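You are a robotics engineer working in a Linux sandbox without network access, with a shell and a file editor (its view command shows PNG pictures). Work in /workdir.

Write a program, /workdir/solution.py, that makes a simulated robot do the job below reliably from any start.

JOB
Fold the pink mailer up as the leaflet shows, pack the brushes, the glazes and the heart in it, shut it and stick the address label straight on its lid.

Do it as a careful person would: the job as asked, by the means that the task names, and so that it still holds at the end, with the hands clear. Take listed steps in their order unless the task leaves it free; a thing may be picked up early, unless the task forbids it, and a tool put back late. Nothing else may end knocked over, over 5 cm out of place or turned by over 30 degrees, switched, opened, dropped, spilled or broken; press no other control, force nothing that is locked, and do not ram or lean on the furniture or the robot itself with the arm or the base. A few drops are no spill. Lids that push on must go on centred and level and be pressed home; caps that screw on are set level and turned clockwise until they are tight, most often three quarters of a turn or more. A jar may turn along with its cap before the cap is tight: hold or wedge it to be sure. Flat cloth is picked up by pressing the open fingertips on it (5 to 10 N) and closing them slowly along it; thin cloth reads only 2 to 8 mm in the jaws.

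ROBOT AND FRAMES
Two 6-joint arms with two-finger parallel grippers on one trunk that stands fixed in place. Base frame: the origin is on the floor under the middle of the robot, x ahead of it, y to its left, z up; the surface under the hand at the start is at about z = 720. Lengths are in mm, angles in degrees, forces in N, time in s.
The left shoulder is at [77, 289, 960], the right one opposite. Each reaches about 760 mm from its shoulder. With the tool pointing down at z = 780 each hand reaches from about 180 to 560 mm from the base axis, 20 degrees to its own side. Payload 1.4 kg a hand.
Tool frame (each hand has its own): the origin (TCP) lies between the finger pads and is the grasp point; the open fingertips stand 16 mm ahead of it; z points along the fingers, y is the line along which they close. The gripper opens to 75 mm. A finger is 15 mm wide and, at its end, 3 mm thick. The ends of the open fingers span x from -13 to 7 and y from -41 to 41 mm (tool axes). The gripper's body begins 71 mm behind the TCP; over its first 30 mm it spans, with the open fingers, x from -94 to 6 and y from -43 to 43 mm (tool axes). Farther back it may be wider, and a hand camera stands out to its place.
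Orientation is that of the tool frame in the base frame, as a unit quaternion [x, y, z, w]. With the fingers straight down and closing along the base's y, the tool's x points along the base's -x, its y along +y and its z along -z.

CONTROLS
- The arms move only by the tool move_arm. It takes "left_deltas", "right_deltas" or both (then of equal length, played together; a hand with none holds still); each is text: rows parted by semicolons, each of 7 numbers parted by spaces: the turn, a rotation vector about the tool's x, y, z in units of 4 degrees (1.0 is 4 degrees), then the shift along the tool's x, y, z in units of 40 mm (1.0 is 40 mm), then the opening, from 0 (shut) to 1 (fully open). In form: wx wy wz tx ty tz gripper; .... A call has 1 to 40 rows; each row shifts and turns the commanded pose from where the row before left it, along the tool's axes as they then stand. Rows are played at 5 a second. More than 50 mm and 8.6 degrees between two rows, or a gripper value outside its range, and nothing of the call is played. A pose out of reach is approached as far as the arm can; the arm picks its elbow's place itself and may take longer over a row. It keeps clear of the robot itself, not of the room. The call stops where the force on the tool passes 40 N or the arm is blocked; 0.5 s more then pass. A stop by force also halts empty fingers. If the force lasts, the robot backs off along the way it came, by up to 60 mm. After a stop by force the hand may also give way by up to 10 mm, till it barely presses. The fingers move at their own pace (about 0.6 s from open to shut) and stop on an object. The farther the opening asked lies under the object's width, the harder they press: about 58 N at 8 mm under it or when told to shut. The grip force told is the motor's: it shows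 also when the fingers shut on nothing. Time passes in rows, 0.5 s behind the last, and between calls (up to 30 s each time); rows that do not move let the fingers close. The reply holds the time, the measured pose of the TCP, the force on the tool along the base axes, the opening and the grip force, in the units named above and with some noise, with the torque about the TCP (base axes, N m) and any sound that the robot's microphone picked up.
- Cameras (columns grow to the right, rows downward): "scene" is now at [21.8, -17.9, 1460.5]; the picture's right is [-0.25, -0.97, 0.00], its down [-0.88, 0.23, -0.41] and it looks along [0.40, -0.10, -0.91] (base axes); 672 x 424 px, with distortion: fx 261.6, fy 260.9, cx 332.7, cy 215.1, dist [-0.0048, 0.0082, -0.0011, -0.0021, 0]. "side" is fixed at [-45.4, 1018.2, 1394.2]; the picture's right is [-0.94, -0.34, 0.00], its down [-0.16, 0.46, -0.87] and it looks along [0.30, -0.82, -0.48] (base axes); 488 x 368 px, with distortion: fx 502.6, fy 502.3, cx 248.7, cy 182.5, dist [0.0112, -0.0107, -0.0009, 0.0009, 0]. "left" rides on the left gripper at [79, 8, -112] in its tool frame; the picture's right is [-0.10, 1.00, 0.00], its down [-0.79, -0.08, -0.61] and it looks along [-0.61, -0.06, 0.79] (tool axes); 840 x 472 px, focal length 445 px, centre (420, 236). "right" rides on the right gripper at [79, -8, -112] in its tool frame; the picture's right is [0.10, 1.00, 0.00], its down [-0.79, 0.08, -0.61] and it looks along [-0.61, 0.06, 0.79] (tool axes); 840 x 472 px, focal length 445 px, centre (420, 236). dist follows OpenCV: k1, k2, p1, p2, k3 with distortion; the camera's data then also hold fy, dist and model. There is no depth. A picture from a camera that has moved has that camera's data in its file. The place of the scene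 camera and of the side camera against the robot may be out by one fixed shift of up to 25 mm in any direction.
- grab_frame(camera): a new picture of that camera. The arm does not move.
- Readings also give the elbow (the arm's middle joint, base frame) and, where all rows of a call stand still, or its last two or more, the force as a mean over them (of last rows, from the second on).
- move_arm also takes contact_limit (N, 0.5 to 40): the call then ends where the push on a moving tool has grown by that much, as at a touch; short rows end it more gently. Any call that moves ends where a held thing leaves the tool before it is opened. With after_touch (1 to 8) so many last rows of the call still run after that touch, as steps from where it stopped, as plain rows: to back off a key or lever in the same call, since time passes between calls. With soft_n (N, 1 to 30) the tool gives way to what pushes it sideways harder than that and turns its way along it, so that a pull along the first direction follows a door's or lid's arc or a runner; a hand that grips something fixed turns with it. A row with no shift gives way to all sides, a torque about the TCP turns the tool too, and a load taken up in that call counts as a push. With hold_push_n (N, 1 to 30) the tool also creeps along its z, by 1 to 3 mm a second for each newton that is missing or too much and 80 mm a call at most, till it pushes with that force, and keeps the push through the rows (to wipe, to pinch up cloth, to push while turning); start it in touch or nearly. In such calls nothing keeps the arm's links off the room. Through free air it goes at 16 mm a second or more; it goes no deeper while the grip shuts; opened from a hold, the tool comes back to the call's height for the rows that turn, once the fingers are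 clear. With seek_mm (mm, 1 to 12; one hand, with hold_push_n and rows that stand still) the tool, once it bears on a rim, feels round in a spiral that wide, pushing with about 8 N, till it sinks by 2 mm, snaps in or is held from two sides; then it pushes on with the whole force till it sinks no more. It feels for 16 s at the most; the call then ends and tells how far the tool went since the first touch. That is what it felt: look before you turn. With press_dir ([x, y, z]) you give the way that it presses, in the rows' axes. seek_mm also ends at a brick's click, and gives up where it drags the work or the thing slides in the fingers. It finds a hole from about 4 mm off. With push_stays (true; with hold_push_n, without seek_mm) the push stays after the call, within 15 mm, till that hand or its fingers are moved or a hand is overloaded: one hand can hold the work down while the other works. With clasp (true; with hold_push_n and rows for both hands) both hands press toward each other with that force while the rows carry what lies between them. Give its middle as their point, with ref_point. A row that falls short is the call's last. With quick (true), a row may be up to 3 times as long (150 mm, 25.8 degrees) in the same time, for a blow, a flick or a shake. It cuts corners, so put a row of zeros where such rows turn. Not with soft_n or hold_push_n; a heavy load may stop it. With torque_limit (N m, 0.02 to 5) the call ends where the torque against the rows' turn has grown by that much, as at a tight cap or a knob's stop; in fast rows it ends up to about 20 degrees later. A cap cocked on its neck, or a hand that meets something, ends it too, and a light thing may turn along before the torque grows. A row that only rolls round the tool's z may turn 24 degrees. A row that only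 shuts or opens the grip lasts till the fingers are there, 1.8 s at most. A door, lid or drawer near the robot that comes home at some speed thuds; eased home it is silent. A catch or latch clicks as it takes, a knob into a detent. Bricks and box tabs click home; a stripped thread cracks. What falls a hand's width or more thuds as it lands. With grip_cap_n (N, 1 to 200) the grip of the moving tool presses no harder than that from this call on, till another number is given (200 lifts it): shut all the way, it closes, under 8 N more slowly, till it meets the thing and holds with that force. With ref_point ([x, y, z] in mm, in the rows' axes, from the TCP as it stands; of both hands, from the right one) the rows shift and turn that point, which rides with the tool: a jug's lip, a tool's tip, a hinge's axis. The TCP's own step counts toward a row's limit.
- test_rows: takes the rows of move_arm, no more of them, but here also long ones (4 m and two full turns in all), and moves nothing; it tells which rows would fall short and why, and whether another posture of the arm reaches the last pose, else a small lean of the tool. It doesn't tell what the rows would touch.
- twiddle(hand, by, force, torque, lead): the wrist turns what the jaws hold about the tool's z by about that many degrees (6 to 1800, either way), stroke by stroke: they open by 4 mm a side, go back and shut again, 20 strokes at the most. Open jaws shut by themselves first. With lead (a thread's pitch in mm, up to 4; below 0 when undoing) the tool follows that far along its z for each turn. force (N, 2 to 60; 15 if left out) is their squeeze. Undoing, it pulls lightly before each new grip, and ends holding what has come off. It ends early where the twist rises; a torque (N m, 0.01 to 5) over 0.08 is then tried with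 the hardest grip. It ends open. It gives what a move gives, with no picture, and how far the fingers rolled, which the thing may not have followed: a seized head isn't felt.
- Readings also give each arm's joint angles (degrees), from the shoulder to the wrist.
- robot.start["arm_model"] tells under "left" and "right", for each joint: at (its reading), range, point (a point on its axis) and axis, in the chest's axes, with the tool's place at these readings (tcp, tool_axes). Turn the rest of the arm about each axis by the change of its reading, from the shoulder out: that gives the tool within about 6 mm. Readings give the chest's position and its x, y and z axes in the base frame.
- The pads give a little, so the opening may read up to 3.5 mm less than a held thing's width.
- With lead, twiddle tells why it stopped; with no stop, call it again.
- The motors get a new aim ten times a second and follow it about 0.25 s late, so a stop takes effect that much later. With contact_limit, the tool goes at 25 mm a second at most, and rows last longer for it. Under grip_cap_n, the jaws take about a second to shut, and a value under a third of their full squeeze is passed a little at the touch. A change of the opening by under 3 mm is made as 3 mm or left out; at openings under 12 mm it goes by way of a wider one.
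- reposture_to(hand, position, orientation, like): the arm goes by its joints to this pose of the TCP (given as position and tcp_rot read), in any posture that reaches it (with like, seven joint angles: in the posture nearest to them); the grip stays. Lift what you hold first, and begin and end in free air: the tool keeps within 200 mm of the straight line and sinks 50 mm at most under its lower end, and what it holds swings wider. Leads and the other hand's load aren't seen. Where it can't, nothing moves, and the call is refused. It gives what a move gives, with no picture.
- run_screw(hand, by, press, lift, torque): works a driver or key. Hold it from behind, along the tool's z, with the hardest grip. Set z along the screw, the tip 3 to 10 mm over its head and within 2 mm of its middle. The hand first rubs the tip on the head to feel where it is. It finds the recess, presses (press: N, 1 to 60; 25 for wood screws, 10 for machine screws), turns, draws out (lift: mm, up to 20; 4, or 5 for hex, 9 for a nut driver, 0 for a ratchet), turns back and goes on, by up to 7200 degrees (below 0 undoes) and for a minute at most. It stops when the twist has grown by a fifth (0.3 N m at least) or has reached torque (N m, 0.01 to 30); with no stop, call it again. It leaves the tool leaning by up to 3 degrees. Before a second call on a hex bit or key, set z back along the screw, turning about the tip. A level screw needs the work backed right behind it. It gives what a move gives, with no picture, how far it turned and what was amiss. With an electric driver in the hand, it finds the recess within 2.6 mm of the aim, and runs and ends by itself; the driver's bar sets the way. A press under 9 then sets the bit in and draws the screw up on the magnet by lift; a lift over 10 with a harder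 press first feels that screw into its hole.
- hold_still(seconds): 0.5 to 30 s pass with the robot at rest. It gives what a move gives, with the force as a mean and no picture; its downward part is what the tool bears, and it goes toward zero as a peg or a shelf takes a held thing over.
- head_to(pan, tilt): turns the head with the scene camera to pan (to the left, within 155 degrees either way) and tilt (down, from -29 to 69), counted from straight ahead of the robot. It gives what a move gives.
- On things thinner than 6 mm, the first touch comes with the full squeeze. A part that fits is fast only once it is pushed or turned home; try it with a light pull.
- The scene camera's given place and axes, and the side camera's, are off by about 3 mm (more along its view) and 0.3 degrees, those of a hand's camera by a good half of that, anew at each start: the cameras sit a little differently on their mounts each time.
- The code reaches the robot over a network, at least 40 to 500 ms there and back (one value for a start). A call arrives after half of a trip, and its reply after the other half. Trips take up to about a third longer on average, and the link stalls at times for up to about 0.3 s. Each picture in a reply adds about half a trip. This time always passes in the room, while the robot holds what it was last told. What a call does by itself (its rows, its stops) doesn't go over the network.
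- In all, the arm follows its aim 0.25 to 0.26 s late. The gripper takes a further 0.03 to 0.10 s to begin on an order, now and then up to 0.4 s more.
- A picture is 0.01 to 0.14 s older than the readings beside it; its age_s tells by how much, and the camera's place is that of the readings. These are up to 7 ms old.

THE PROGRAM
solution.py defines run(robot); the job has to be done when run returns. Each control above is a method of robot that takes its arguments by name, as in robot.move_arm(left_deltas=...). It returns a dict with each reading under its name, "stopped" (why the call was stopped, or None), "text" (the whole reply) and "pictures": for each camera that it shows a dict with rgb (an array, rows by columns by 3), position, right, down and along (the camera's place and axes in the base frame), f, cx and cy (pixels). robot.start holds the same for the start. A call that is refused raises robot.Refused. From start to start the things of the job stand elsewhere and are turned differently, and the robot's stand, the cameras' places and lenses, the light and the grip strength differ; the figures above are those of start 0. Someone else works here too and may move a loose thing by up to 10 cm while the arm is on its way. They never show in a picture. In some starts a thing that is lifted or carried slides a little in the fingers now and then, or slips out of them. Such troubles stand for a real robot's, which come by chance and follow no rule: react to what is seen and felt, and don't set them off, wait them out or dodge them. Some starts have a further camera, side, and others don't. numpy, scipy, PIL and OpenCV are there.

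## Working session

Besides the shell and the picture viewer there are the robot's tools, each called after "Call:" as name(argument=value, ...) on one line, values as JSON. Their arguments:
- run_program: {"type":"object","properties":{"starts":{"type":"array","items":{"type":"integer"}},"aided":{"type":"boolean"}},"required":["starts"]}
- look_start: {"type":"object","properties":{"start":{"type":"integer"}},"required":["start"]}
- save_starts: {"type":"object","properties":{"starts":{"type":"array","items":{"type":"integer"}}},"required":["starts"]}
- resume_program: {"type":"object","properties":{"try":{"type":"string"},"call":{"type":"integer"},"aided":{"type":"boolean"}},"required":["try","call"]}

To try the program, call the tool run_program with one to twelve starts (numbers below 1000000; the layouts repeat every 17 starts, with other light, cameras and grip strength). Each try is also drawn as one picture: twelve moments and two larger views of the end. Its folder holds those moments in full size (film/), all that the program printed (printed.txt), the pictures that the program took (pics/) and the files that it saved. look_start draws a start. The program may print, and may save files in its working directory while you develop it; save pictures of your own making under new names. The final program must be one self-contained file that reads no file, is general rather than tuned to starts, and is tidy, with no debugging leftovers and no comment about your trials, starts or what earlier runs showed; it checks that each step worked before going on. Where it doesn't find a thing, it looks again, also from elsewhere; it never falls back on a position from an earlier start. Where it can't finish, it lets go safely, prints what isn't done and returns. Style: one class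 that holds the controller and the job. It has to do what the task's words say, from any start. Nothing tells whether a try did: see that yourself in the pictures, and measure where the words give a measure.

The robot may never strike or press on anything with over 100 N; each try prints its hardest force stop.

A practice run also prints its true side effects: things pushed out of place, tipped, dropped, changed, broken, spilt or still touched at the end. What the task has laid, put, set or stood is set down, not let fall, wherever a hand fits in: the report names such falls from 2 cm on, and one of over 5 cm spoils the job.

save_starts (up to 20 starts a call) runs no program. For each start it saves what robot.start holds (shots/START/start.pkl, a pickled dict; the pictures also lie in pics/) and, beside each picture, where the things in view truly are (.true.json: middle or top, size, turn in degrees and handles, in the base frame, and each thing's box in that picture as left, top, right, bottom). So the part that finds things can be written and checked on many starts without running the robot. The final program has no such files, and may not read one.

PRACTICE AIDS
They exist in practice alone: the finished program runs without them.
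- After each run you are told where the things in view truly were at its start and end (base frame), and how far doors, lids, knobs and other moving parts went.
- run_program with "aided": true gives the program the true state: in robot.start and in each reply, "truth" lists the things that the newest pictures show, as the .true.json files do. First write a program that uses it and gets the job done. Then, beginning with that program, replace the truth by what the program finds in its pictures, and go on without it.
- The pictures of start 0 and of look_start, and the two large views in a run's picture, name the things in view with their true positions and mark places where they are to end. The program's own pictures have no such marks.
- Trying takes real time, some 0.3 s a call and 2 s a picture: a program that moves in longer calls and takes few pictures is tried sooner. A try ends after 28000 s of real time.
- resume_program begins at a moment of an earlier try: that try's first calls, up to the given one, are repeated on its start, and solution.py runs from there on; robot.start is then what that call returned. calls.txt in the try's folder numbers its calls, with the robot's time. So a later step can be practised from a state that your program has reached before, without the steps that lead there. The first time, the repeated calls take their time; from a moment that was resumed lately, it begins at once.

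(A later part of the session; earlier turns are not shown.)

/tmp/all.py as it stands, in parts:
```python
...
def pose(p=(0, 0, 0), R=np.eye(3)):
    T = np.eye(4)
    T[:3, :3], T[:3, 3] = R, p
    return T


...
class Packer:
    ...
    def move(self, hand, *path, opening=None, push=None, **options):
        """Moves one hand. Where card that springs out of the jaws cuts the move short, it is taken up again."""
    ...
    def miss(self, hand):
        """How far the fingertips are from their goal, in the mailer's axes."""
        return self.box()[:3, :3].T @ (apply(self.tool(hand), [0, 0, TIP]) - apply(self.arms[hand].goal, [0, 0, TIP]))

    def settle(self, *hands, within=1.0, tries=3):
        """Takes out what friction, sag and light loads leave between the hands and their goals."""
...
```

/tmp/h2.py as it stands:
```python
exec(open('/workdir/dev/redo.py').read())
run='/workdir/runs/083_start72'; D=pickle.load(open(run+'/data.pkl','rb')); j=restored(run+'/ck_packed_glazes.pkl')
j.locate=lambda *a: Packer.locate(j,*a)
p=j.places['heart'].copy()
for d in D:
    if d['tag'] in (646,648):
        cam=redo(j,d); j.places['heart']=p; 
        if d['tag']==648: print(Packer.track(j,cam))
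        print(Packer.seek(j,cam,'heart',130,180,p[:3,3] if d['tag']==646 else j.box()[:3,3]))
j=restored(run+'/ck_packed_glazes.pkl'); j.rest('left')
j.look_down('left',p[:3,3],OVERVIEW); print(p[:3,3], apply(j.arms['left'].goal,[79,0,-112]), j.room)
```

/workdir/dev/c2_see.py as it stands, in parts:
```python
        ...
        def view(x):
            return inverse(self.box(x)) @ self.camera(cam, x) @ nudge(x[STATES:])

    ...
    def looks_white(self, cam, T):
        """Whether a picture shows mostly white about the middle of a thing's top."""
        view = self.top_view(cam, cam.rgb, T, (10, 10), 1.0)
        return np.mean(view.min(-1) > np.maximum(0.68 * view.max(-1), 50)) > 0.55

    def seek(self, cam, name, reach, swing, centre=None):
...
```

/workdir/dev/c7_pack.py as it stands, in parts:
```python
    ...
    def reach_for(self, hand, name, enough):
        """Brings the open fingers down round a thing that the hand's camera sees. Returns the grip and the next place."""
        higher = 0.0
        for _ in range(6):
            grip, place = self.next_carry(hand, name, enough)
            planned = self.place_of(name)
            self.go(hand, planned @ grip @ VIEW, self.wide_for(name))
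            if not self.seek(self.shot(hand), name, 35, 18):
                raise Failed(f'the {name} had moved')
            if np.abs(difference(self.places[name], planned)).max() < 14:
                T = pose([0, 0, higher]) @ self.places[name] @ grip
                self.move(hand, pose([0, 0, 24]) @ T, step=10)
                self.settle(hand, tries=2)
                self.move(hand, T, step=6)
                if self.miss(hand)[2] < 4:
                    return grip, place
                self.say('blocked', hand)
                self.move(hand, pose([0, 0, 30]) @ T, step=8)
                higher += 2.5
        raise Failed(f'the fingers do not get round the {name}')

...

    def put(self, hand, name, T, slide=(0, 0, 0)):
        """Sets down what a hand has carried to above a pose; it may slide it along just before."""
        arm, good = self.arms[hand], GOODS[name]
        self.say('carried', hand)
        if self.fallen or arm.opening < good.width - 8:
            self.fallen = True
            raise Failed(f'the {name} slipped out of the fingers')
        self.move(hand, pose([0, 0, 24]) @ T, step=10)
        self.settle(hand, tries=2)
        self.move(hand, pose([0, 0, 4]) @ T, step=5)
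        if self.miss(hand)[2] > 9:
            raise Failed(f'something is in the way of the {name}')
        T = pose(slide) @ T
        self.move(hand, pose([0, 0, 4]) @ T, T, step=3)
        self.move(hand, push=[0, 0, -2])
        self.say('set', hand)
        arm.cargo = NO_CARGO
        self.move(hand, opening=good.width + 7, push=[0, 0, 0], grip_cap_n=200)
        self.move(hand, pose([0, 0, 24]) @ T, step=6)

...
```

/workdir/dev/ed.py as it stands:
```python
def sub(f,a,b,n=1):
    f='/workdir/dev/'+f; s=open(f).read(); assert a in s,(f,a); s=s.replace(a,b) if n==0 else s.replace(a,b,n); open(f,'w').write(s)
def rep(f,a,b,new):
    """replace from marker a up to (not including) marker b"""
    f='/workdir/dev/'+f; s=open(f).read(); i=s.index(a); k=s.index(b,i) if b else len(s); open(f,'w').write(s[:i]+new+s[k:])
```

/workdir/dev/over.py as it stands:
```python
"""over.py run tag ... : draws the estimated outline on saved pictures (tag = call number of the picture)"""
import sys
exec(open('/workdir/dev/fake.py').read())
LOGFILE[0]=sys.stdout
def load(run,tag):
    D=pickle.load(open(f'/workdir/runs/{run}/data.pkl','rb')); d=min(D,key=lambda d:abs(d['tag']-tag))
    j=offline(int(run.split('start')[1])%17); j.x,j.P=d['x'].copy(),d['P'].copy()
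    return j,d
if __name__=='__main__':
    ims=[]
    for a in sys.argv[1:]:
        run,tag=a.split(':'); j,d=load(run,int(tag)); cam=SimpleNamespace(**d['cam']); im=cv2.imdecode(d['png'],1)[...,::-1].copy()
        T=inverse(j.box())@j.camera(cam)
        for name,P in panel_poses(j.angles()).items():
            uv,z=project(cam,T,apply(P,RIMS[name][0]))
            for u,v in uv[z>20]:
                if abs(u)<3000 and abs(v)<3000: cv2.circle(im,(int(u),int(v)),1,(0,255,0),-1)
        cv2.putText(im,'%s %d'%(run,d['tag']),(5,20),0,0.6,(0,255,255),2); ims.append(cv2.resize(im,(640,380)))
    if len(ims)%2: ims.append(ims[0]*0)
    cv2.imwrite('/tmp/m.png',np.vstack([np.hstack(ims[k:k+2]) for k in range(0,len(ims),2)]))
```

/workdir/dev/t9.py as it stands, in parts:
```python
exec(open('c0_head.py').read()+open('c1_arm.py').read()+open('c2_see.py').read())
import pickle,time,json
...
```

View /tmp/m.png

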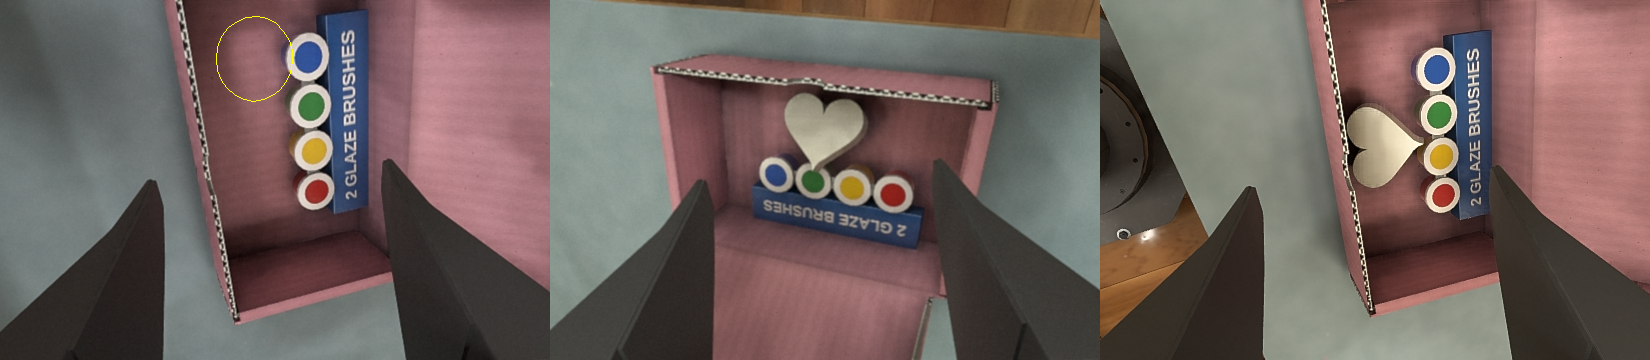

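```bash
cd /workdir/dev; cat > /tmp/ed2.py <<'E'
from ed import *
sub('c2_see.py',"""        return np.mean(view.min(-1) > np.maximum(0.68 * view.max(-1), 50)) > 0.55
""","""        return np.mean(view[..., 1] > np.maximum(0.82 * view[..., 0], 50)) > 0.55
""")
sub('c7_pack.py',"""    def put(self, hand, name, T, slide=(0, 0, 0)):
        \"\"\"Sets down what a hand has carried to above a pose; it may slide it along just before.\"\"\"
""","""    def put(self, hand, name, T, slide=np.zeros(3)):
        \"\"\"Sets down what a hand has carried to above a pose. With a slide, it comes down short of it and ends beyond it.\"\"\"
""")
sub('c7_pack.py',"""        self.move(hand, pose([0, 0, 24]) @ T, step=10)
        self.settle(hand, tries=2)
        self.move(hand, pose([0, 0, 4]) @ T, step=5)
        if self.miss(hand)[2] > 9:
""","""        short = pose(-0.7 * slide) @ T
        self.move(hand, pose([0, 0, 30]) @ T, pose([0, 0, 24]) @ short, step=10)
        self.settle(hand, tries=2)
        self.move(hand, pose([0, 0, 4]) @ short, step=5)
        if self.miss(hand)[2] > 9:
""")
E
PYTHONPATH=. python3 /tmp/ed2.py; cd ..; python3 /tmp/h2.py | tail -4; sed -n 352,372p runs/083_start73/log.txt | sed -e 's/F[89][0-9] B.*| off/ off/' | cut -c1-250; sed -n 263,358p dev/c4_plan.py
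```

```text
True
  seek left heart 0.42 [ 205.9 -390.3 -166.5]
False
[193.3 407.9 747. ] [ 226.7  429.6 1054.8] 1.028222887463113
  seek left glazes 0.75 [-0.2  8.3  1. ]
#552 t1419 gripped l miss[2.3 0.4 0.3] F[ 0 -1  0] o26 | 
  realign left [  1.6  -1.6 -10.4]
  !555 ['stopped in row 1 (left hand): the held thing left the tool; the commanded pose is now the measured one']
  TROUBLE glazes the left arm was stopped on its way stow:2480 perform:1301 pack:2194 approach:1310 go:1121
  track scene 586 0.99 moved [-0.6 -0.4 -0.3]
#561 t1434 watched | box[422, -29, 721] y-89 t0  off [ 3.  -1.1 -0.7] lbe-4 rfe-4 rbe-4 lt+7 li-7 rt+6 ri-4 bru [-5.2 43.1 11. ] y0 t0
#561 t1434 STEP glazes | box[422, -29, 721] y-89 t0  off [ 3.  -1.1 -0.7] lbe-4 rfe-4 rbe-4 lt+7 li-7 rt+6 ri-4 bru [-5.2 43.1 11. ] y0 t0
  track scene 571 0.99 moved [-0.  0.  0.]
#562 t1434 watched | box[422, -29, 721] y-89 t0  off [ 3.  -1.1 -0.7] lfe-4 lbe-4 rfe-4 rbe-4 lt+7 li-7 rt+6 ri-4 bru [-5.2 43.1 11. ] y0 t0
  seek scene glazes 0.74 [ -3.7  -6.5 -12.5]
  seek left glazes 0.88 [-0.8  3.7  1.5]
  rehearsed lid left [425.  -30.1 -89.7] 1.57 False
  seek left glazes 0.80 [-0.5  0.9  0. ]
#572 t1461 gripped l miss[0.3 1.8 2.5] F[1 1 0] o26 | 
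  realign left [-0.4 -2.4 -9.4]
  TROUBLE glazes there is no clear way for the left hand perform:1301 pack:2194 approach:1310 go:1115 route:1106
  track scene 571 0.99 moved [ 0.1  0.  -0.1]
#582 t1480 watched | box[422, -29, 721] y-89 t0  off [ 3.1 -1.1 -0.7] lfe-4 lbe-4 rfe-4 rbe-4 lt+7 li-7 rt+6 ri-4 bru [-5.2 43.1 11. ] y0 t0
#582 t1480 STEP glazes | box[422, -29, 721] y-89 t0  off [ 3.1 -1.1 -0.7] lfe-4 lbe-4 rfe-4 rbe-4 lt+7 li-7 rt+6 ri-4 bru [-5.2 43.1 11. ] y0 t0
  track scene 549 0.99 moved [ 0.  -0.1 -0. ]
    # ------------------------------------------------------------ giving each step a place
    # A step is a generator: it plans, yields, and then acts. So it can be planned for any place of the mailer.

    def rehearse(self, step, place, least):
        """Plans a step as if the mailer stood at a place. Returns the room in it, or -9 if that is under `least`."""
        here, goals = self.x[BOX].copy(), {hand: arm.goal for hand, arm in self.arms.items()}
        motion, self.x[BOX], self.room, self.least = self.box(place) @ inverse(self.box()), place, 9.0, least
        try:
            if self.carrier:
                arm = self.arms[self.carrier]
                arm.goal = motion @ arm.goal
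                if np.abs(place - here).max() > 0:
                    self.choose(self.carrier, lambda _: [arm.goal], [(0, 0, 0)], [dict(opening=CARD, ignore=PANELS)])
            next(step)
            return self.room
        except Failed:
            return -9.0
        finally:
            self.x[BOX], self.least = here, 0.1
            for hand, arm in self.arms.items():
                arm.goal = goals[hand]

    def free_ways(self, hands, wish):
        """Ways along which the mailer can be slid, each with a hand; the most promising ones come first."""
        liked, scales, spots = WISHES[wish]
        here, poses = self.x[BOX].copy(), panel_poses(self.angles())
        rim = np.concatenate([apply(poses[name], RIMS[name][0][::3]) for name in PANELS])
        solids = [solid for name, solid in self.things.items() if name != 'label']

        def gap(place):
            T = self.box(place)
            return min(apply(T, [(-98, -59, 0), (98, -59, 0)])[:, 0].min() - self.edge + 8,
                       *[distance(solid, apply(T, rim)).min() for solid in solids])

        found = []
        for place in self.random.uniform((320, -260, -140), (500, 120, -45), (5000, 3)):
            for hand in hands:
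                best = liked if hand == 'left' else (*liked[:2], -180 - liked[2])
                cost = (((place - best) / scales) ** 2).sum() + (((place - here) / (300, 300, 90)) ** 2).sum()
                points = apply(self.box(place), [(SIDE[hand] * X, Y, 70) for X, Y, _, _ in spots])
                short = np.maximum([spot[2] for spot in spots] - points[:, 0], 0)
                shoulders = [self.arms[hand if spot[0] > 0 else OTHER[hand]].base for spot in spots]
                far = np.linalg.norm((points - shoulders)[:, :2], axis=1) - [spot[3] for spot in spots]
                tight = 70 - np.min([distance(solid, points) for solid in solids], 0)
                cost += (short ** 2 + np.maximum(far, 0) ** 2 + np.maximum(tight, 0) ** 2).sum() / 15 ** 2
                if wish == 'front':
                    cost += max(self.edge + 12 - apply(self.box(place), [SIDE[hand] * 55, -130, 0])[0], 0) ** 2 / 9
                found.append((cost, hand, place))
        given, narrowest = [], min(gap(here) - 1, 7)
        for _, hand, place in sorted(found, key=lambda entry: entry[0]):
            spacing = np.array([22, 40, 8]) * (1 + len(given) / 20)
            if all(hand != h or np.abs((place - p) / spacing).max() > 1 for h, p in given) and gap(place) > 9:
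                for detour in (0, 40, 80):
                    way = np.linspace(here, place, 4) - np.outer((0, 1, 1, 0), (detour, 0, 0))
                    if all(gap(passed) > narrowest for passed in np.linspace(way[:-1], way[1:], 10)[1:].reshape(-1, 3)):
                        given.append((hand, place))
                        yield hand, way
                        break

    def perform(self, make_step, hands, wish, enough=0.65):
        """Does a step with one of these hands, after sliding the mailer to a better place if it is cramped."""
        here, best = self.x[BOX].copy(), SimpleNamespace(room=0.1, step=None)
        elsewhere = self.free_ways(hands, wish) if self.handles() else ()
        for k, (hand, way) in enumerate(chain([(hand, [here]) for hand in hands], islice(elsewhere, 26))):
            step, least = make_step(hand), best.room + 0.1 * (best.step is not None)
            room, drag = self.rehearse(step, way[-1], least), None
            if room > 0 and len(way) > 1:
                drag = next((d for d in (self.drag(way, *handle) for handle in self.handles())
                             if self.rehearse(d, here, 0.4) > 0), None)
            self.note('rehearsed', wish, hand, way[-1], '%.2f' % room, drag is not None)
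            if room > 0 and (drag or len(way) == 1):
                best = SimpleNamespace(room=room, step=step, hand=hand, place=way[-1], drag=drag)
            if best.room >= enough - 0.04 * max(k - 4, 0):
                break
        if best.step is None:
            raise Failed('there is no place on the table that leaves room for the hands')
        if best.drag:
            self.planned = self.box()
            next(best.drag, None)
            if np.abs((self.x[BOX] - best.place) / (12, 12, 5)).max() > 1:
                raise Failed('the mailer did not follow')
        self.planned = self.box(best.place)
        next(best.step, None)
        self.apart, self.aloof = APART, ALOOF

    def shifted(self, path):
        """Planned poses, carried over to where the mailer is now."""
        return [self.box() @ inverse(self.planned) @ T for T in path]

    def approach(self, hand, path, opening):
        """Goes to the first pose of a planned path, and corrects the path by what the hand's camera sees there."""
        self.go(hand, self.shifted(path)[0], opening)
        self.loosen(1, 0.4)
        shift = slice(ERRORS[hand].start + 6, ERRORS[hand].start + 8)
        self.P[shift, shift] += 0.5 * np.eye(2)
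        cam = self.shot(hand)
```

```bash
cd /workdir; cat dev/c3_move.py
```

```text
    # ------------------------------------------------------------ motion

    def resync(self, hand):
        """Takes the place where the arm stands as its aim."""
        arm = self.arms[hand]
        arm.command, arm.goal, arm.aim = arm.read, self.tool(hand), arm.q.copy()
        arm.trim, arm.drag, arm.push = np.zeros(6), np.zeros(6), np.zeros(3)

    def realign(self, hand):
        """In free air a hand stands where it is told to: if it does not, a stop has shifted the commanded pose."""
        arm = self.arms[hand]
        if np.linalg.norm(apply(self.chain(hand, arm.aim)[0], [0, 0, TIP]) - apply(arm.read, [0, 0, TIP])) > 9:
            self.note('realign', hand, self.miss(hand))
            arm.command, arm.aim, arm.trim = self.chain(hand, arm.q + arm.drag * FRICTION)[0], arm.q, np.zeros(6)
            self.drive({hand: [self.joints_for(hand, arm.goal)[0]]}, pushes={hand: np.zeros(3)}, firm=False)

    def strain(self, hand, q, push, bearing=FINGERTIP):
        """By how many degrees the joints give when a point of the hand pushes with a force."""
        T, points, axes = self.chain(hand, q)
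        levers = (T[..., :3, :3] @ bearing + T[..., :3, 3])[..., None, :] - points
        return np.degrees((np.cross(levers, push) * axes).sum(-1) / 1000 / STIFFNESS)

    def command_for(self, hand, q, push):
        """The pose to command so that the joints come to q and the fingertips push with a force."""
        arm = self.arms[hand]
        arm.drag = np.clip(arm.drag + (q - arm.aim) * 4, -1, 1)
        arm.aim, arm.push = q, push
        return self.chain(hand, q + arm.trim + arm.drag * FRICTION + self.strain(hand, q, push, arm.bearing))[0]

    def drive(self, aims, grips=None, pushes=None, ramp=False, **options):
        """Leads the arms through lists of joint angles; all begin and end together. Returns whether they got there."""
        for hand, arm in self.arms.items():
            owed, arm.owed = arm.owed, np.zeros(3)
            if owed.any() and hand not in aims:     # a stop has taken the push off the hand that holds the work
                self.drive({hand: [arm.aim]}, pushes={hand: owed}, firm=False)
        pushes = {hand: (pushes or {}).get(hand, self.arms[hand].push) for hand in aims}
        count = max(max(len(qs), int(np.linalg.norm(pushes[hand] - self.arms[hand].push) / 3.5)) for hand, qs in aims.items())
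        stations = {}
        for hand, qs in aims.items():
            arm, grip = self.arms[hand], (grips or {}).get(hand, self.arms[hand].grip)
            qs = np.array([arm.aim, *qs])
            qs = np.array([np.interp(np.linspace(0, 1, count + 1), np.linspace(0, 1, len(qs)), q) for q in qs.T]).T
            stations[hand] = [
                SimpleNamespace(command=self.command_for(hand, q, push) if k else arm.command, aim=q, push=push, grip=opening)
                for k, (q, push, opening) in enumerate(zip(qs, np.linspace(arm.push, pushes[hand], count + 1),
                                                           np.linspace(arm.grip if ramp else grip, grip, count + 1)))]
            arm.grip = grip
        rows = {hand: stations[hand][:1] for hand in aims}
        for k in range(count):
            parts = max(len(between(way[k].command, way[k + 1].command, 45, 8)) for way in stations.values())
            for hand, way in stations.items():
                rows[hand] += [SimpleNamespace(**{**vars(way[k + 1]), 'command': blend(way[k].command, way[k + 1].command, share)})
                               for share in np.arange(1, parts + 1) / parts]
        return all(self.send({hand: way[k:k + 41] for hand, way in rows.items()}, **options)
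                   for k in range(0, len(rows[next(iter(aims))]) - 1, 40))

    def send(self, ways, firm=True, **options):
        """Plays one call. A stop makes the measured poses the commanded ones; a row that falls short is the call's last."""
        deltas = {}
        for hand, way in ways.items():
            steps = [(inverse(a.command) @ b.command, b.grip) for a, b in zip(way, way[1:])]
            deltas[hand + '_deltas'] = '; '.join(
                ' '.join(f'{v:.5f}' for v in (*rotvec(D[:3, :3]) / 4, *D[:3, 3] / 40, grip)) for D, grip in steps)
        self.take(self.robot.move_arm(**deltas, **options))
        text, stopped = self.reply['text'], self.reply['stopped']
        self.apart = min(self.apart + 12 * ('the other arm' in text), 66)
        self.aloof = min(self.aloof + 6 * ("the robot's body" in text), 35)
        short, there = re.search(r'(left|right) hand out of reach.*?row (\d+).*?short by ([\d.]+) mm', text), not stopped
        for hand, arm in self.arms.items():
            way = ways.get(hand)
            arm.command = way[-1].command if way else arm.command
            if way and len(arm.cargo) and 'left the tool' in text:
                arm.cargo, self.fallen = NO_CARGO, True
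            if stopped:
                arm.owed = arm.owed if way else arm.push
                self.resync(hand)
            elif short and way:
                a, b = way[int(short[2]) - 1:][:2]
                lacking = float(short[3]) * (hand == short[1]) / max(np.linalg.norm(difference(b.command, a.command)[:3]), 1)
                arm.command, arm.push = blend(b.command, a.command, min(lacking, 1.2)), a.push
                if np.abs(arm.aim - a.aim).max() > 2.5:
                    arm.aim, arm.goal, there = a.aim, self.offset(hand, a.aim) @ self.chain(hand, a.aim)[0], False
        if firm and not there and 'left the tool' not in text:
            raise Failed('an arm was stopped: ' + str(stopped or 'out of reach'))
        return there

    def play(self, paths, grips=None, pushes=None, step=15.0, swing=4.0, **options):
        """Leads hands straight from pose to pose."""
        aims = {}
        for hand, path in paths.items():
            goals = [self.arms[hand].goal]
            for T in path:
                goals += between(goals[-1], T, step, swing)
            aims[hand], margins = zip(*[self.joints_for(hand, T) for T in goals[1:]])
            if min(margins) < -6:
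                raise Failed(f'the {hand} arm cannot reach {goals[-1][:3, 3].round()}')
            aims[hand] = np.clip(aims[hand], *(self.arms[hand].limits + [1.5, -1.5]).T)
        for hand, path in paths.items():
            self.arms[hand].goal = path[-1]
        return self.drive(aims, grips, pushes, **options)

    def move(self, hand, *path, opening=None, push=None, **options):
        """Moves one hand. Where card that springs out of the jaws cuts the move short, it is taken up again."""
        arm = self.arms[hand]
        path, push = path or [arm.goal], np.array(arm.push if push is None else push, float)
        for _ in range(4):
            if self.play({hand: path}, None if opening is None else {hand: opening / 75}, {hand: push}, **options):
                return True
            if 'left the tool' not in self.reply['text']:
                break
            path = path[-1:]
        return False

    def miss(self, hand):
        """How far the fingertips are from their goal, in the mailer's axes."""
        return self.box()[:3, :3].T @ (apply(self.tool(hand), [0, 0, TIP]) - apply(self.arms[hand].goal, [0, 0, TIP]))

    def settle(self, *hands, within=1.0, tries=3):
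        """Takes out what friction, sag and light loads leave between the hands and their goals."""
        for _ in range(tries):
            aims = {}
            for hand in hands:
                arm = self.arms[hand]
                if np.linalg.norm(self.miss(hand)) > within:
                    arm.aim = self.joints_for(hand, arm.goal)[0]
                    short = arm.aim - arm.q
                    turned = (np.abs(short) > 0.12) & (short * arm.drag < 0)
                    arm.trim = np.clip(arm.trim + np.where(turned, 0, short), -2.5, 2.5)
                    arm.drag = np.where(turned, np.sign(short), arm.drag)
                    aims[hand] = [arm.aim]
            if not aims:
                return
            self.drive(aims)
```

```bash
cd /workdir; for s in 73 71 69 61; do echo == $s; grep -n "click\|seat\|STEP roll" runs/083_start$s/log.txt | cut -c1-210 | head -14; done; grep -n "def seat" -A42 dev/c5_fold.py
```

```text
== 73
194:#305 t887 STEP roll | box[428, -59, 722] y-109 t0 F82 B29 lfe94 lbe100 rfe94 rbe91 li10 ri17 | off [ 2.7 -2.7  0.4] F-9 li+5 
228:  !353 ['heard: click, click']
234:#358 t990 seated l miss[0.  3.5 5.7] F[-1  3 13] o14 | box[430, -60, 721] y-109 t0 lfe90 lbe90 rbe92 lt81 li97
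238:#368 t1012 STEP roll | box[429, -59, 721] y-109 t0 F88 B90 lfe89 lbe89 rfe92 rbe92 lo89 lt81 li97 ri17 | off [ 3.3 -1.1  0.1] lt+8 li-7 ri+4 
263:  !398 ['heard: click, click']
269:#403 t1081 seated r miss[-4.9 -3.1  4. ] F[ 1 -4 19] o13 | rfe90 rbe90 rt84 ri96
273:#415 t1106 STEP roll | box[439, -43, 721] y-106 t0 F89 B88 L-2 lfe89 lbe89 rfe89 rbe89 lo89 lt81 li97 ro89 rt84 ri94 | off [ 1.7 -2.6 -0.2] lt+7 li-7 rt+5 ri-4 
== 71
200:#356 t957 STEP roll | box[320, -88, 721] y-48 t0 F82 B29 lfe94 lbe91 rfe89 rbe97 li15 rt-1 ri13 | off [-8.9 -4.2 -0.1] F-10 
221:#369 t983 STEP roll | box[379, -24, 721] y-83 t0 F82 B24 lfe94 lbe91 rfe89 rbe97 li15 ri13 | off [-12.   -3.7  -0.6] F-10 lbe-7 rfe+4 
237:#382 t1021 STEP roll | box[379, -24, 722] y-83 t0 F82 B24 lfe94 lbe79 rfe89 rbe97 li15 ri13 | off [-11.4  -4.1  -0.4] F-11 rfe+4 
315:#475 t1177 seated r miss[  4.2 -17.5 -15. ] F[-4  4 24] o13 | box[373, -24, 732] y-83 t11 lfe97 ro89 rt67 ri108
316:  TROUBLE walls the tabs of the right wall do not click fold_walls:2437 perform:1301 roll:1853
324:#483 t1198 STEP roll | box[397, -24, 721] y-81 t0 F82 B39 L-1 lfe95 lbe87 rfe89 rbe88 li14 ro50 rt36 ri70 | off [-11.4  -4.8  -0.3] F-11 rfe+5 rbe+11 li-4 rt+8 ri-7 
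356:  !523 ['heard: click, click']
362:#528 t1274 seated r miss[ -0.9 -11.5  -1.4] F[-1 -6 18] o13 | box[399, -21, 721] y-81 t0 F87 lbe91 rt87 ri93
365:#537 t1295 STEP roll | box[400, -23, 721] y-80 t0 F87 B90 lfe95 lbe91 rfe89 rbe89 li14 ro89 rt87 ri91 | off [-11.3  -6.1   0.1]  
393:  !581 ['heard: click, click']
399:#586 t1392 seated l miss[3.2 4.7 3.2] F[ 1  1 12] o14 | lo89 lt86 li93
402:#597 t1415 STEP roll | box[421, -37, 721] y-91 t0 F89 B89 lfe89 lbe89 rfe89 rbe89 lo89 lt86 li93 ro89 rt87 ri91 | off [-12.4  -4.7   0.6]  
== 69
191:#301 t796 STEP roll | box[432, -142, 722] y-112 t0 F81 B30 lfe94 lbe99 rfe94 rbe92 li10 ri16 | off [4.1 2.2 0.4] F-6 
226:  !350 ['heard: click, click']
232:#355 t888 seated l miss[-3.4 -3.8  0.7] F[-1 -6 20] o13 | box[425, -141, 722] y-113 t0 lfe90 lbe90 rfe95 rbe91 lt86 li93
235:#364 t908 STEP roll | box[424, -141, 721] y-113 t0 F86 B86 lfe89 lbe89 rfe95 rbe91 lo89 lt86 li92 ri16 | off [ 5.5  4.  -0.2]  
258:  !394 ['heard: click, click']
264:#399 t969 seated r miss[0.  6.9 4.5] F[ 1 -2 14] o14 | box[428, -140, 721] y-113 t0 rfe90 rbe90 ro90 rt90 ri90
267:#410 t991 STEP roll | box[428, -140, 721] y-113 t0 F89 B88 lfe89 lbe89 rfe89 rbe89 lo89 lt86 li93 ro89 rt90 ri88 | off [3.5 3.5 0.2]  
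== 61
172:#280 t841 STEP roll | box[358, -159, 722] y-92 t0 F82 B29 lfe94 lbe99 rfe94 rbe91 li17 ri17 | off [-6.   2.4  0.1] F-11 
208:  !330 ['heard: click, click']
215:#337 t953 seated l miss[0.7 1.1 2.5] F[ 1  0 18] o13 | lt90 li90
218:#346 t977 STEP roll | box[356, -163, 721] y-93 t0 F87 B90 lfe89 lbe89 rfe91 rbe90 lo89 lt90 li89 ri17 | off [-6.1  2.8 -0.3]  
249:  !389 ['heard: click, click', 'stopped in row 1 (right hand): the held thing left the tool; the commanded pose is now the measured one']
256:#398 t1094 seated r miss[-3.4  2.7  0.2] F[-1  4 12] o13 | rfe90 rbe90 ro90 rt91
261:#411 t1120 STEP roll | box[425, -26, 721] y-86 t0 F89 B88 L-2 lfe89 lbe89 rfe89 rbe89 lo89 lt90 li89 ro89 rt90 ri88 | off [-6.8  1.8  0.2]  
594:    def seat(self, hand):
595-        """Presses the ridge of a rolled wall with the body of the hand, till the tabs click.
596-
597-        The tops of the ears lock under the ridge by friction, so the hand works them down by swaying from side to side.
598-        """
599-        arm, after = self.arms[hand], 5
600-        self.slide_down(hand)
601-        self.move(hand, opening=0, firm=False)
602-        self.say('narrowed', hand)
603-        self.move(hand, opening=15, firm=False)
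604-        arm.bearing = np.array([6, 0, -55.0])
605-        self.move(hand, push=[0, 0, -14], firm=False)
606-        self.say('pressed', hand)
607-        for stroke in range(40):
608-            if stroke % 8 == 0 and self.clicks < 2:
609-                down = arm.push[2] - np.clip(22 + stroke / 5 - arm.force[2], -5, 7)
610-                self.move(hand, opening=13, push=[0, 0, down], firm=False)
611-                self.move(hand, opening=0, grip_cap_n=200, firm=False)
612-                self.say('knead', hand)
613-            sway = self.box()[:3, 0] * 10 * (-1) ** stroke
614-            self.move(hand, push=sway + [0, 0, min(arm.push[2], -10)], grip_cap_n=10, firm=False)
615-            self.say('sway', hand)
616-            after -= self.clicks > 1
617-            if after == 0:
618-                break
619-        self.move(hand, opening=13, push=arm.push * [0, 0, 1], grip_cap_n=200, firm=False)
620-        self.say('seated', hand)
```

```bash
cd /workdir; sed -n 218,234p runs/083_start73/log.txt | cut -c1-150; sed -n 256,269p runs/083_start73/log.txt | cut -c1-150;  sed -n 220,232p runs/083_start69/log.txt | cut -c1-150; sed -n 386,399p runs/083_start71/log.txt | cut -c1-150
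```

```text
#342 t964 mid l miss[ 3.5  1.1 17. ] F[-2 -5 14] o14 | box[429, -62, 721] y-109 t0 rfe93 lt77 li92
#343 t965 deep l miss[ 3.6  6.2 23.6] F[-3 -8 19] o14 | box[431, -63, 721] y-110 t0 lfe91 lbe90 rfe92 rbe91 lo90 lt74 li95
#344 t967 pressed l miss[ 3.1  5.5 18.9] F[-3 -9 24] o15 | 
#346 t969 knead l miss[ 2.2  6.  18.4] F[-2 -8 20] o9 | F82 lfe89 lbe89 lt70 li110
#347 t970 sway l miss[ 7.2  8.  13.4] F[-9 -2 13] o10 | lfe90 li109
#348 t972 sway l miss[-5.4  4.9  6. ] F[ 6  0 13] o9 | box[431, -60, 721] y-110 t0 F83 lfe89 lo89 lt74 li106
#349 t974 sway l miss[4.6 5.9 8.2] F[-8 -3 15] o10 | box[431, -61, 722] y-110 t0 lo90 lt75 li104
#350 t976 sway l miss[-5.   4.3  5.2] F[ 6  0 14] o9 | box[431, -60, 721] y-110 t0 lo89 lt77 li102
#351 t978 sway l miss[3.9 5.6 7.6] F[-8 -2 13] o9 | lfe90 lo90 lt78
#352 t979 sway l miss[-5.2  4.   5. ] F[ 6  1 12] o9 | lfe89 lo89 lt79 li100
  !353 ['heard: click, click']
#353 t981 sway l miss[4.4 5.2 7.5] F[-8  0 13] o10 | box[430, -61, 721] y-110 t0 lfe90 lo90
#354 t983 sway l miss[-6.7  1.5  3.5] F[ 6  2 12] o9 | box[430, -59, 721] y-109 t0 F87 lfe89 lo89 lt80
#355 t985 sway l miss[2.9 4.6 7.7] F[-7  2 12] o9 | lo90
#356 t987 sway l miss[-6.1  3.1  4.8] F[ 6  0 15] o9 | lo89 li99
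#357 t988 sway l miss[3.  4.3 7.4] F[-7  1 11] o10 | lo90
#358 t990 seated l miss[0.  3.5 5.7] F[-1  3 13] o14 | box[430, -60, 721] y-109 t0 lfe90 lbe90 rbe92 lt81 li97
#389 t1059 roll 8 r miss[-4.8  6.6  6.6] F[ 1 -1  3] o11 | F88 rfe90 rbe90 ro90 rt35 ri132
#390 t1060 squeezed r miss[-3.8  6.9  6.5] F[1 0 1] o9 | rt45 ri128
#392 t1064 mid r miss[-4.4 -3.6 -5.9] F[-1  3  1] o12 | rt49 ri126
#393 t1066 deep r miss[-4.  -3.6  4.6] F[ 2 -4 18] o15 | rt69 ri104
#394 t1067 pressed r miss[-3.6 -3.5  4.3] F[ 2 -5 25] o15 | 
#396 t1070 knead r miss[-1.9 -2.8  4.8] F[ 4 -3 21] o9 | box[439, -43, 721] y-106 t0 rfe89 rbe89 rt73 ri106
#397 t1071 sway r miss[ 4.5 -4.6  1.9] F[-5 -4 22] o9 | ro89 rt78 ri101
  !398 ['heard: click, click']
#398 t1073 sway r miss[-6.4 -3.8  5.1] F[ 9 -6 21] o9 | F89 rfe90 rbe90 ro90 rt80 ri100
#399 t1074 sway r miss[ 3.4 -5.3  1.9] F[-6 -5 19] o9 | rfe89 rbe89 ri99
#400 t1076 sway r miss[-6.5 -3.9  5.1] F[ 9 -5 21] o9 | 
#401 t1078 sway r miss[ 3.1 -5.3  1.5] F[-5 -6 22] o9 | rt81 ri98
#402 t1080 sway r miss[-6.3 -3.4  5.1] F[ 8 -5 19] o9 | 
#403 t1081 seated r miss[-4.9 -3.1  4. ] F[ 1 -4 19] o13 | rfe90 rbe90 rt84 ri96
#344 t871 sway l miss[-6.4 -7.6 -0.5] F[ 6 -4 22] o9 | lfe89 lt71
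#345 t873 sway l miss[ 3.  -7.9  1.4] F[-9 -3 20] o9 | box[425, -143, 722] y-113 t1 lfe90 lbe90 lt73 li106
#346 t874 sway l miss[-5.8 -6.2  0.6] F[ 7 -4 22] o9 | F82 lfe89 lbe89 lt74 li105
#347 t876 sway l miss[ 3.7 -7.3  1.2] F[-10  -6  21] o9 | box[424, -143, 722] y-113 t1 lfe90 lbe90 lt75 li104
#348 t878 sway l miss[-6.3 -6.3 -0.4] F[ 7 -3 23] o9 | box[425, -143, 722] y-113 t1 lfe89 lbe89 lt77 li103
#349 t879 sway l miss[ 3.8 -6.9  1.3] F[-8  0 19] o9 | F83 lfe90 lt79 li100
  !350 ['heard: click, click']
#350 t881 sway l miss[-5.9 -6.1 -0.2] F[ 7 -4 20] o9 | lfe89 lt80
#351 t882 sway l miss[ 3.7 -6.6  1.4] F[-8 -2 20] o9 | lfe90 lbe90
#352 t884 sway l miss[-5.7 -5.4 -0.3] F[ 7 -4 20] o9 | box[425, -143, 722] y-113 t0 lfe89 lbe89 li99
#353 t886 sway l miss[ 4.  -6.6  1.1] F[-9 -2 20] o9 | lfe90 lbe90
#354 t887 sway l miss[-6.4 -6.7 -1.6] F[ 8 -3 22] o9 | box[425, -143, 722] y-113 t1 lfe89 lbe89 lt81
#355 t888 seated l miss[-3.4 -3.8  0.7] F[-1 -6 20] o13 | box[425, -141, 722] y-113 t0 lfe90 lbe90 rfe95 rbe91 lt86 li93
#572 t1370 roll 8 l miss[1.  2.6 5.9] F[-4 -4  5] o14 | box[420, -36, 721] y-91 t0 lo89 lt94 li68
#573 t1371 squeezed l miss[0.8 2.7 5.9] F[-3 -4  5] o14 | 
#574 t1373 sheared l miss[-0.7  2.8  7.9] F[ 1 -2  5] o14 | lo88 lt66 li99
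#576 t1377 mid l miss[ 3.4  4.6 12.4] F[-3 -8 16] o16 | lfe90 lbe90 lo90 lt83 li82
#577 t1379 deep l miss[ 2.9  4.8 21.1] F[ -5 -11  21] o17 | lbe91 lt82 li83
#578 t1380 pressed l miss[ 2.7  2.8 15.7] F[ -5 -12  27] o17 | lfe91 lt81 li84
#580 t1383 knead l miss[ 0.2  5.9 18.3] F[ -5 -10  21] o9 | box[421, -37, 721] y-91 t0 F87 B88 lfe90 lbe90 lt77 li103
  !581 ['heard: click, click']
#581 t1384 sway l miss[ 5.1  8.3 12.9] F[-8 -2 13] o10 | F88 lt80 li99
#582 t1385 sway l miss[-3.8  1.9  3.5] F[ 6 -2 12] o10 | lfe89 lbe89 lo89
#583 t1387 sway l miss[5.5 8.3 8.9] F[-8 -1 10] o9 | F89 B89 lfe90 lbe90 lo90
#584 t1389 sway l miss[-3.9  1.7  1. ] F[ 7  0 10] o9 | lfe89 lbe89 lo89
#585 t1390 sway l miss[5.1 8.3 8.2] F[-8  0 10] o9 | lfe90 lbe90 lo90
#586 t1392 seated l miss[3.2 4.7 3.2] F[ 1  1 12] o14 | lo89 lt86 li93
```

```bash
cd /workdir; cat dev/c8_label.py; tail -32 runs/083_start71/log.txt | sed -e 's/F[89][0-9] B.*| off/ off/; s/bru.*hea[^;]*;//' | cut -c1-200
```

```text
    # ------------------------------------------------------------ the label
    # Its frame: origin in the middle of its face, Y from the barcode end, which overhangs the feeder, to the other one.

    @staticmethod
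    def on_label(T, tip, heading, pitch, flip, opening=0.0):
        """The pose with the lower fingertip at a place in the label's frame, pointing along the label and down."""
        R = rx(-pitch) @ rz(heading) @ rx(-90)
        return T @ pose(tip + R @ [0, -opening / 2, 0], R @ rz(180 * (flip > 0))) @ pose([-1.5, 0, -TIP])

    def spot_label(self, hand):
        """Measures where the label lies on its feeder, with a hand's camera."""
        for reach, far in ((25, (130, 170, 260)), (130, (220, 280, 330)), (130, (150, 200, 330))):
            cam = self.look_down(hand, self.places['label'][:3, 3], far)
            score, T = self.locate(cam, 'label', self.places['label'], reach, 12 if reach < 100 else 48, DARK)
            self.note('label', '%.2f' % score, difference(T, self.places['label'])[[0, 1, 5]])
            if score > 0.65:
                self.keep('label', T)
                self.keep('feeder', T)
                if reach < 100 or far[1] < 250:
                    return
        raise Failed('the label is not to be seen')

    def scoop_plan(self, hand, heading, pitch, flip):
        """The lower finger goes under the label's free end and bends it up; then the upper one closes on it."""
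        flat, steep = (rx(-angle) @ rz(heading)[:, 1] for angle in (0, pitch))
        wide, under = np.interp(pitch, (35, 70), (30, 50)), NIP - 11 * flat + 11 * steep
        tips = [(under - 45 * steep, wide), (under - 6 * flat, wide), (under, wide), (NIP, wide), (NIP, 0)]
        return [(self.on_label(self.places['label'], tip, heading, pitch, flip, gap), gap) for tip, gap in tips]

    def lay_plan(self, heading, pitch, flip, nip=NIP):
        """The far end of the label comes down first; then the rest is rolled down toward the fingers."""
        place, poses = self.box() @ LABEL, []
        for chord, lift in ((pitch + 3, 25), (pitch + 3, 6), (pitch, 0), (0.7 * pitch, 0), (0.4 * pitch, 0), (9, 0)):
            length = (39 - nip[1]) * (1 - np.radians(pitch - chord) ** 2 / 10)
            tip = np.array([nip[0], 38, lift]) + rx(-chord) @ [0, -length, 0]
            poses.append(self.on_label(place, tip, heading, pitch, flip))
        away = [pose(place[:3, :3] @ rz(heading) @ [0, -back, back / 5]) @ poses[-1] for back in (14, 35)]
        return [*poses, *away, pose([0, 0, 30]) @ away[-1]]

    def label_plan(self, hand):
        """How one hand takes the label and lays it, and how the other one pins its far end."""
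        def plan(heading, flip, steep, pitch):
            return [T for T, _ in self.scoop_plan(hand, heading, steep, flip)] + self.lay_plan(heading, pitch, flip)

        stages = [dict(opening=45)] + [dict(opening=gap, touch='card', ignore=['label']) for gap in (45, 45, 45, 0)]
        stages = [dict(stage, folds=SHUT) for stage in stages + [dict(opening=10, touch='card')] * 9]
        ranges = [(-25, 0, 25), (-1, 0, 1), (30, 35, 84), (36, 40, 64)]
        heading, flip, steep, pitch = self.choose(hand, plan, ranges, stages, jumps=(0, 1, 2, 3, *range(5, 13)))
        place = self.box() @ LABEL

        def pin(twist, forward, leftward):
            T = self.standing(place[:3, :3] @ tilted(forward, leftward, twist), apply(place, [0, 26, 0]))
            return [pose([0, 0, 30]) @ T, T]

        ranges = [(-180, 90, 180), (-45, -SIDE[hand] * 25, 45), (-45, -10, 30)]
        values = self.choose(OTHER[hand], pin, ranges, [dict(opening=0, touch='card', folds=SHUT)] * 2,
                             avoid=self.occupied(hand, self.lay_plan(heading, pitch, flip)[5::3], 14))
        self.note('label plan', [heading, flip, steep, pitch], values)
        return heading, flip, steep, pitch, SimpleNamespace(hand=OTHER[hand], pose=pin(*values)[1], opening=0, force=8)

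    def take_label(self, hand, heading, flip, steep):
        """Pinches the overhanging end of the label and lifts it off the feeder."""
        path = self.scoop_plan(hand, heading, steep, flip)
        self.go(hand, *path[0])
        for k, (T, gap) in enumerate(path[1:]):
            self.move(hand, T, opening=gap, ramp=True, step=3, grip_cap_n=200)
            if k == 0:
                self.settle(hand)
            self.lab('scoop %d' % k, hand)
        self.move(hand)
        self.move(hand, pose([0, 0, 70]) @ T, step=4)
        self.lab('lifted', hand)
        del self.things['label']
        self.arms[hand].cargo = np.array([(x, 0, z, 8) for x in (-18, 18) for z in (35, 55, 75)], float)

    def label_in_jaws(self, hand, heading, flip):
        """The true heading and place of the fingertips on the label, as the other hand's camera sees them."""
        for way in ([0, -0.2, -1], [0.3 * SIDE[hand], -0.2, -1]):
            with suppress(Failed):
                cam = self.look(OTHER[hand], apply(self.tool(hand), [0, 0, 45]), self.box()[:3, :3] @ way, (170, 200, 300))
                self.track(cam)
                held = self.tool(hand) @ inverse(self.on_label(np.eye(4), NIP, heading, 0, flip))
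                score, T = max((self.locate(cam, 'label', held @ about(NIP, rx(-sag)), 15, 24, PINK)
                                for sag in range(-4, 13, 4)), key=lambda found: found[0])
                T = inverse(T) @ self.tool(hand)
                self.note('in jaws', '%.2f' % score, np.degrees(np.arctan2(-T[0, 2], T[1, 2])) - heading, apply(T, [1.5, 0, TIP]), T[2, 2])
                if score > 0.55:
                    return np.degrees(np.arctan2(-T[0, 2], T[1, 2])), apply(T, [1.5, 0, TIP])
        if self.locate(self.shot('scene'), 'label', self.places['label'], 20, 24, DARK)[0] > 0.6:
            raise Failed('the label has stayed on its feeder')
        return heading, NIP

    def lay_label(self, hand, heading, flip, pitch, holder):
        """Lays the label on the lid, and draws the finger off its glue while the other hand pins it."""
        for _ in range(3):
            self.go(hand, self.lay_plan(heading, pitch, flip)[0])
            self.loosen(1, 0.4)
            if self.track(self.shot(hand)):
                break
            self.loosen(10, 5)
            self.watch()
        heading, nip = self.label_in_jaws(hand, heading, flip)
        path = self.lay_plan(heading, pitch, flip, nip)
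        self.move(hand, path[1], step=6)
        self.settle(hand, within=0.6)
        self.lab('near', hand)
        self.arms[hand].cargo, self.label_laid = NO_CARGO, True
        self.move(hand, *path[2:6], step=4, firm=False)
        self.lab('down', hand)
        with suppress(Failed):
            self.hold(holder)
        self.move(hand, opening=14, firm=False)
        self.move(hand, *path[6:8], step=3, firm=False)
        self.move(hand, path[8], step=10, firm=False)
        self.lab('off', hand)
        self.let_go(holder.hand)
        self.rest(hand)

    def stick_label(self, hand):
        """Takes the label from its feeder and lays it on the lid."""
        self.label_plan(hand)
        yield
        self.spot_label(hand)
        self.planned = self.box()
        heading, flip, steep, pitch, holder = self.label_plan(hand)
        self.take_label(hand, heading, flip, steep)
        self.lay_label(hand, heading, flip, pitch, holder)

    def label_on_lid(self, hand):
        """The label's pose in the mailer's frame, as a hand's camera sees it from above."""
        cam = self.look(hand, apply(self.box(), [0, 0, 66]), self.box()[:3, :3] @ [-0.3 * SIDE[hand], 0.1, -1], (180, 220, 300))
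        self.refit(cam, ())
        score, T = self.locate(cam, 'label', self.box() @ LABEL, 45, 30, PINK)
        self.note('label on lid', '%.2f' % score, difference(T, self.box() @ LABEL)[[0, 1, 5]])
        if score < 0.5:
            raise Failed('the label is not to be seen on the lid')
        return inverse(self.box()) @ T

    def press_label(self, hand):
        """Dabs the label down all over with the open fingertips, and sees how far it is off its place."""
        def dabs(place):
            def plan(twist, forward):
                R = place[:3, :3] @ rz(90 if twist > 0 else -90) @ ry(forward) @ DOWN
                return [self.standing(R, apply(place, [0, y, 0])) for y in np.linspace(31, -31, 6)]

            return plan(*self.choose(hand, plan, [(-1, 0, 1), (-40, 0, 40)], [dict(opening=26, touch='card')] * 6))

        dabs(self.box() @ LABEL)
        yield
        place = self.label_on_lid(hand)
        path = dabs(self.box() @ place)
        self.go(hand, pose([0, 0, 30]) @ path[0], 26)
        for T in path:
            self.move(hand, pose([0, 0, 7]) @ T, step=8)
            self.move(hand, T, push=[0, 0, -8], step=3)
            self.move(hand, pose([0, 0, 7]) @ T, push=[0, 0, 0], step=3)
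        self.move(hand, pose([0, 0, 40]) @ path[-1], step=10)
        error = difference(self.label_on_lid(hand), LABEL)
        self.rest(hand)
        self.label_off = np.hypot(*error[:2]), abs(error[5])
  track left 252 0.66 moved [-1.7 -3.   0.7]
  gauge lid expected 88 likely [82. 90.] range 56345
  gauge flap expected 89 likely [ 56. 108.] range 17895
#866 t1951 lid checked | box[445, -47, 721] y-92 t0  off [-14.9  -9.2   0.3] F-4 lbe-4 lt+4 bru [-1.5 43.  11. ] y0 t0; gla [-8.6 15.7 12. ] y1 t0; hea [ -1.2 -22.1  11. ] y177 t0
#866 t1951 STEP bending the lid by 80 degrees | box[445, -47, 721] y-92 t0  off [-14.9  -9.2   0.3] F-4 lbe-4 lt+4 bru [-1.5 43.  11. ] y0 t0; gla [-8.6 15.7 12. ] y1 t0; hea [ -1.2 -22.1  11. ] y177 
MARK bending_the_lid_by_80_degrees call 866 time 1951 cpu 197
  label plan [23.7  0.1 71.5 42.5] [166.3  10.   -2.2]
  rehearsed lid right [430.1 -56.2 -91.7] 1.03 False
  label 0.88 [ 0.   1.5 -3.5]
  label plan [-9.6 -0.2 74.3 39.9] [160.7  25.8 -12.8]
#874 scoop 0 label [289.0, -422.0, 795.0] yaw -89.0 tilt 0 [795.0, 796.0] tip [ 262.  -425.   791.1] o50.1 bru [-1.5 43.  11. ] y0 t0; gla [-8.6 15.7 12. ] y1 t0; hea [ -1.2 -22.1  11. ] y177 t0
#876 scoop 1 label [289.0, -422.0, 795.0] yaw -89.0 tilt 0 [795.0, 796.0] tip [ 267.4 -425.4  790.7] o50.1 bru [-1.5 43.  11. ] y0 t0; gla [-8.6 15.7 12. ] y1 t0; hea [ -1.2 -22.1  11. ] y177 t0
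#878 scoop 2 label [291.0, -422.0, 802.0] yaw -89.0 tilt 0 [795.0, 809.0] tip [ 272.6 -424.8  800.6] o50.1 bru [-1.5 43.  11. ] y0 t0; gla [-8.6 15.7 12. ] y1 t0; hea [ -1.2 -22.1  11. ] y177 t0
#880 scoop 3 label [298.0, -422.0, 807.0] yaw -88.0 tilt 0 [795.0, 820.0] tip [ 262.3 -427.5  803. ] o0.3 bru [-1.5 43.  11. ] y0 t0; gla [-8.6 15.7 12. ] y1 t0; hea [ -1.2 -22.1  11. ] y177 t0
#883 lifted label [267.0, -421.0, 846.0] yaw -89.0 tilt 75 [809.0, 882.0] tip [ 252.5 -424.8  865.9] o0.3 bru [-1.5 43.  11. ] y0 t0; gla [-8.6 15.7 12. ] y1 t0; hea [ -1.2 -22.1  11. ] y177 t0
  track right 148 0.86 moved [ 3.1 -1.4 -0.1]
  track left 209 0.42 moved [0.1 2.9 0. ]
  in jaws 0.76 -8.881784197001252e-15 [ -3.2 -29.7   0. ] -1.150532629389027e-16
#892 near label [448.0, -70.0, 822.0] yaw -92.0 tilt 44 [796.0, 848.0] tip [422.2 -73.7 836.9] o0.3  add [ 22.9   3.8 102. ] y0 t44
#894 down label [440.0, -72.0, 796.0] yaw -91.0 tilt 8 [785.0, 807.0] tip [406.3 -73.8 794.1] o0.3  add [25.2 -4.1 76. ] y1 t8
#901 t2010 holds l miss[ 0.3 -0.5 -0.3] F[1 3 8] o0 | 
#905 off label [436.0, -72.0, 786.0] yaw -92.0 tilt 5 [784.0, 788.0] tip [372.8 -65.3 830.8] o14.4  add [25.3 -7.1 66. ] y0 t5
#909 t2030 STEP laying the label | box[444, -47, 721] y-92 t0  off [-10.8  -7.7   0.2] F-4 lbe-4 lt+4 rt+4  add [25.3 -7.1 64. ] y0 t2
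MARK laying_the_label call 909 time 2030 cpu 207
  rehearsed lid left [433.2 -54.7 -91.8] 2.49 False
  track left 118 0.49 moved [-0.6 -0.8 -2.6]
  label on lid 0.71 [-10.3  -0.5   2. ]
  track left 114 0.50 moved [ 0.  -0.  -0.2]
  label on lid 0.71 [-9.6 -0.5  2.5]
#934 t2078 STEP pressing the label on | box[444, -47, 721] y-92 t0  off [-11.4  -8.6  -2.5] F-4 lbe-4 lt+4 rt+4  add [25.3 -7.1 64. ] y0 t2
MARK pressing_the_label_on call 934 time 2078 cpu 210
#935 t2078 DONE | box[444, -47, 721] y-92 t0  off [-11.4  -8.6  -2.5] F-4 lbe-4 lt+4 rt+4  add [25.3 -7.1 64. ] y0 t2
```

```bash
cd /workdir; grep "track left" runs/083_start71/log.txt | awk '{printf "%s ", $4}'; echo; grep "track right" runs/083_start71/log.txt | awk '{printf "%s ", $4}'; echo; python3 - <<'E'
import pickle
D=pickle.load(open('/workdir/runs/083_start71/data.pkl','rb')); print([(d['tag'],d['cam']['name'][0]) for d in D if d['tag']>860])
E
python3 dev/over.py 083_start71:866 083_start71:934 2>&1 | tail -3
```

```text
0.99 0.96 1.00 0.99 1.00 0.93 0.99 0.98 0.95 0.85 0.84 0.28 0.28 0.87 0.93 0.74 0.80 0.75 0.00 0.89 0.63 0.82 0.57 0.56 0.68 0.62 0.73 0.82 0.54 0.86 0.16 0.66 0.42 0.49 0.50 
0.99 1.00 0.97 0.99 0.99 0.93 0.98 0.98 0.99 0.45 0.79 0.71 0.63 0.82 0.86 
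[(865, 'l'), (868, 'r'), (874, 'r'), (876, 'r'), (878, 'r'), (880, 'r'), (883, 'r'), (885, 'r'), (887, 'l'), (892, 'r'), (894, 'r'), (905, 'r'), (911, 'l'), (933, 'l'), (935, 's')]
```

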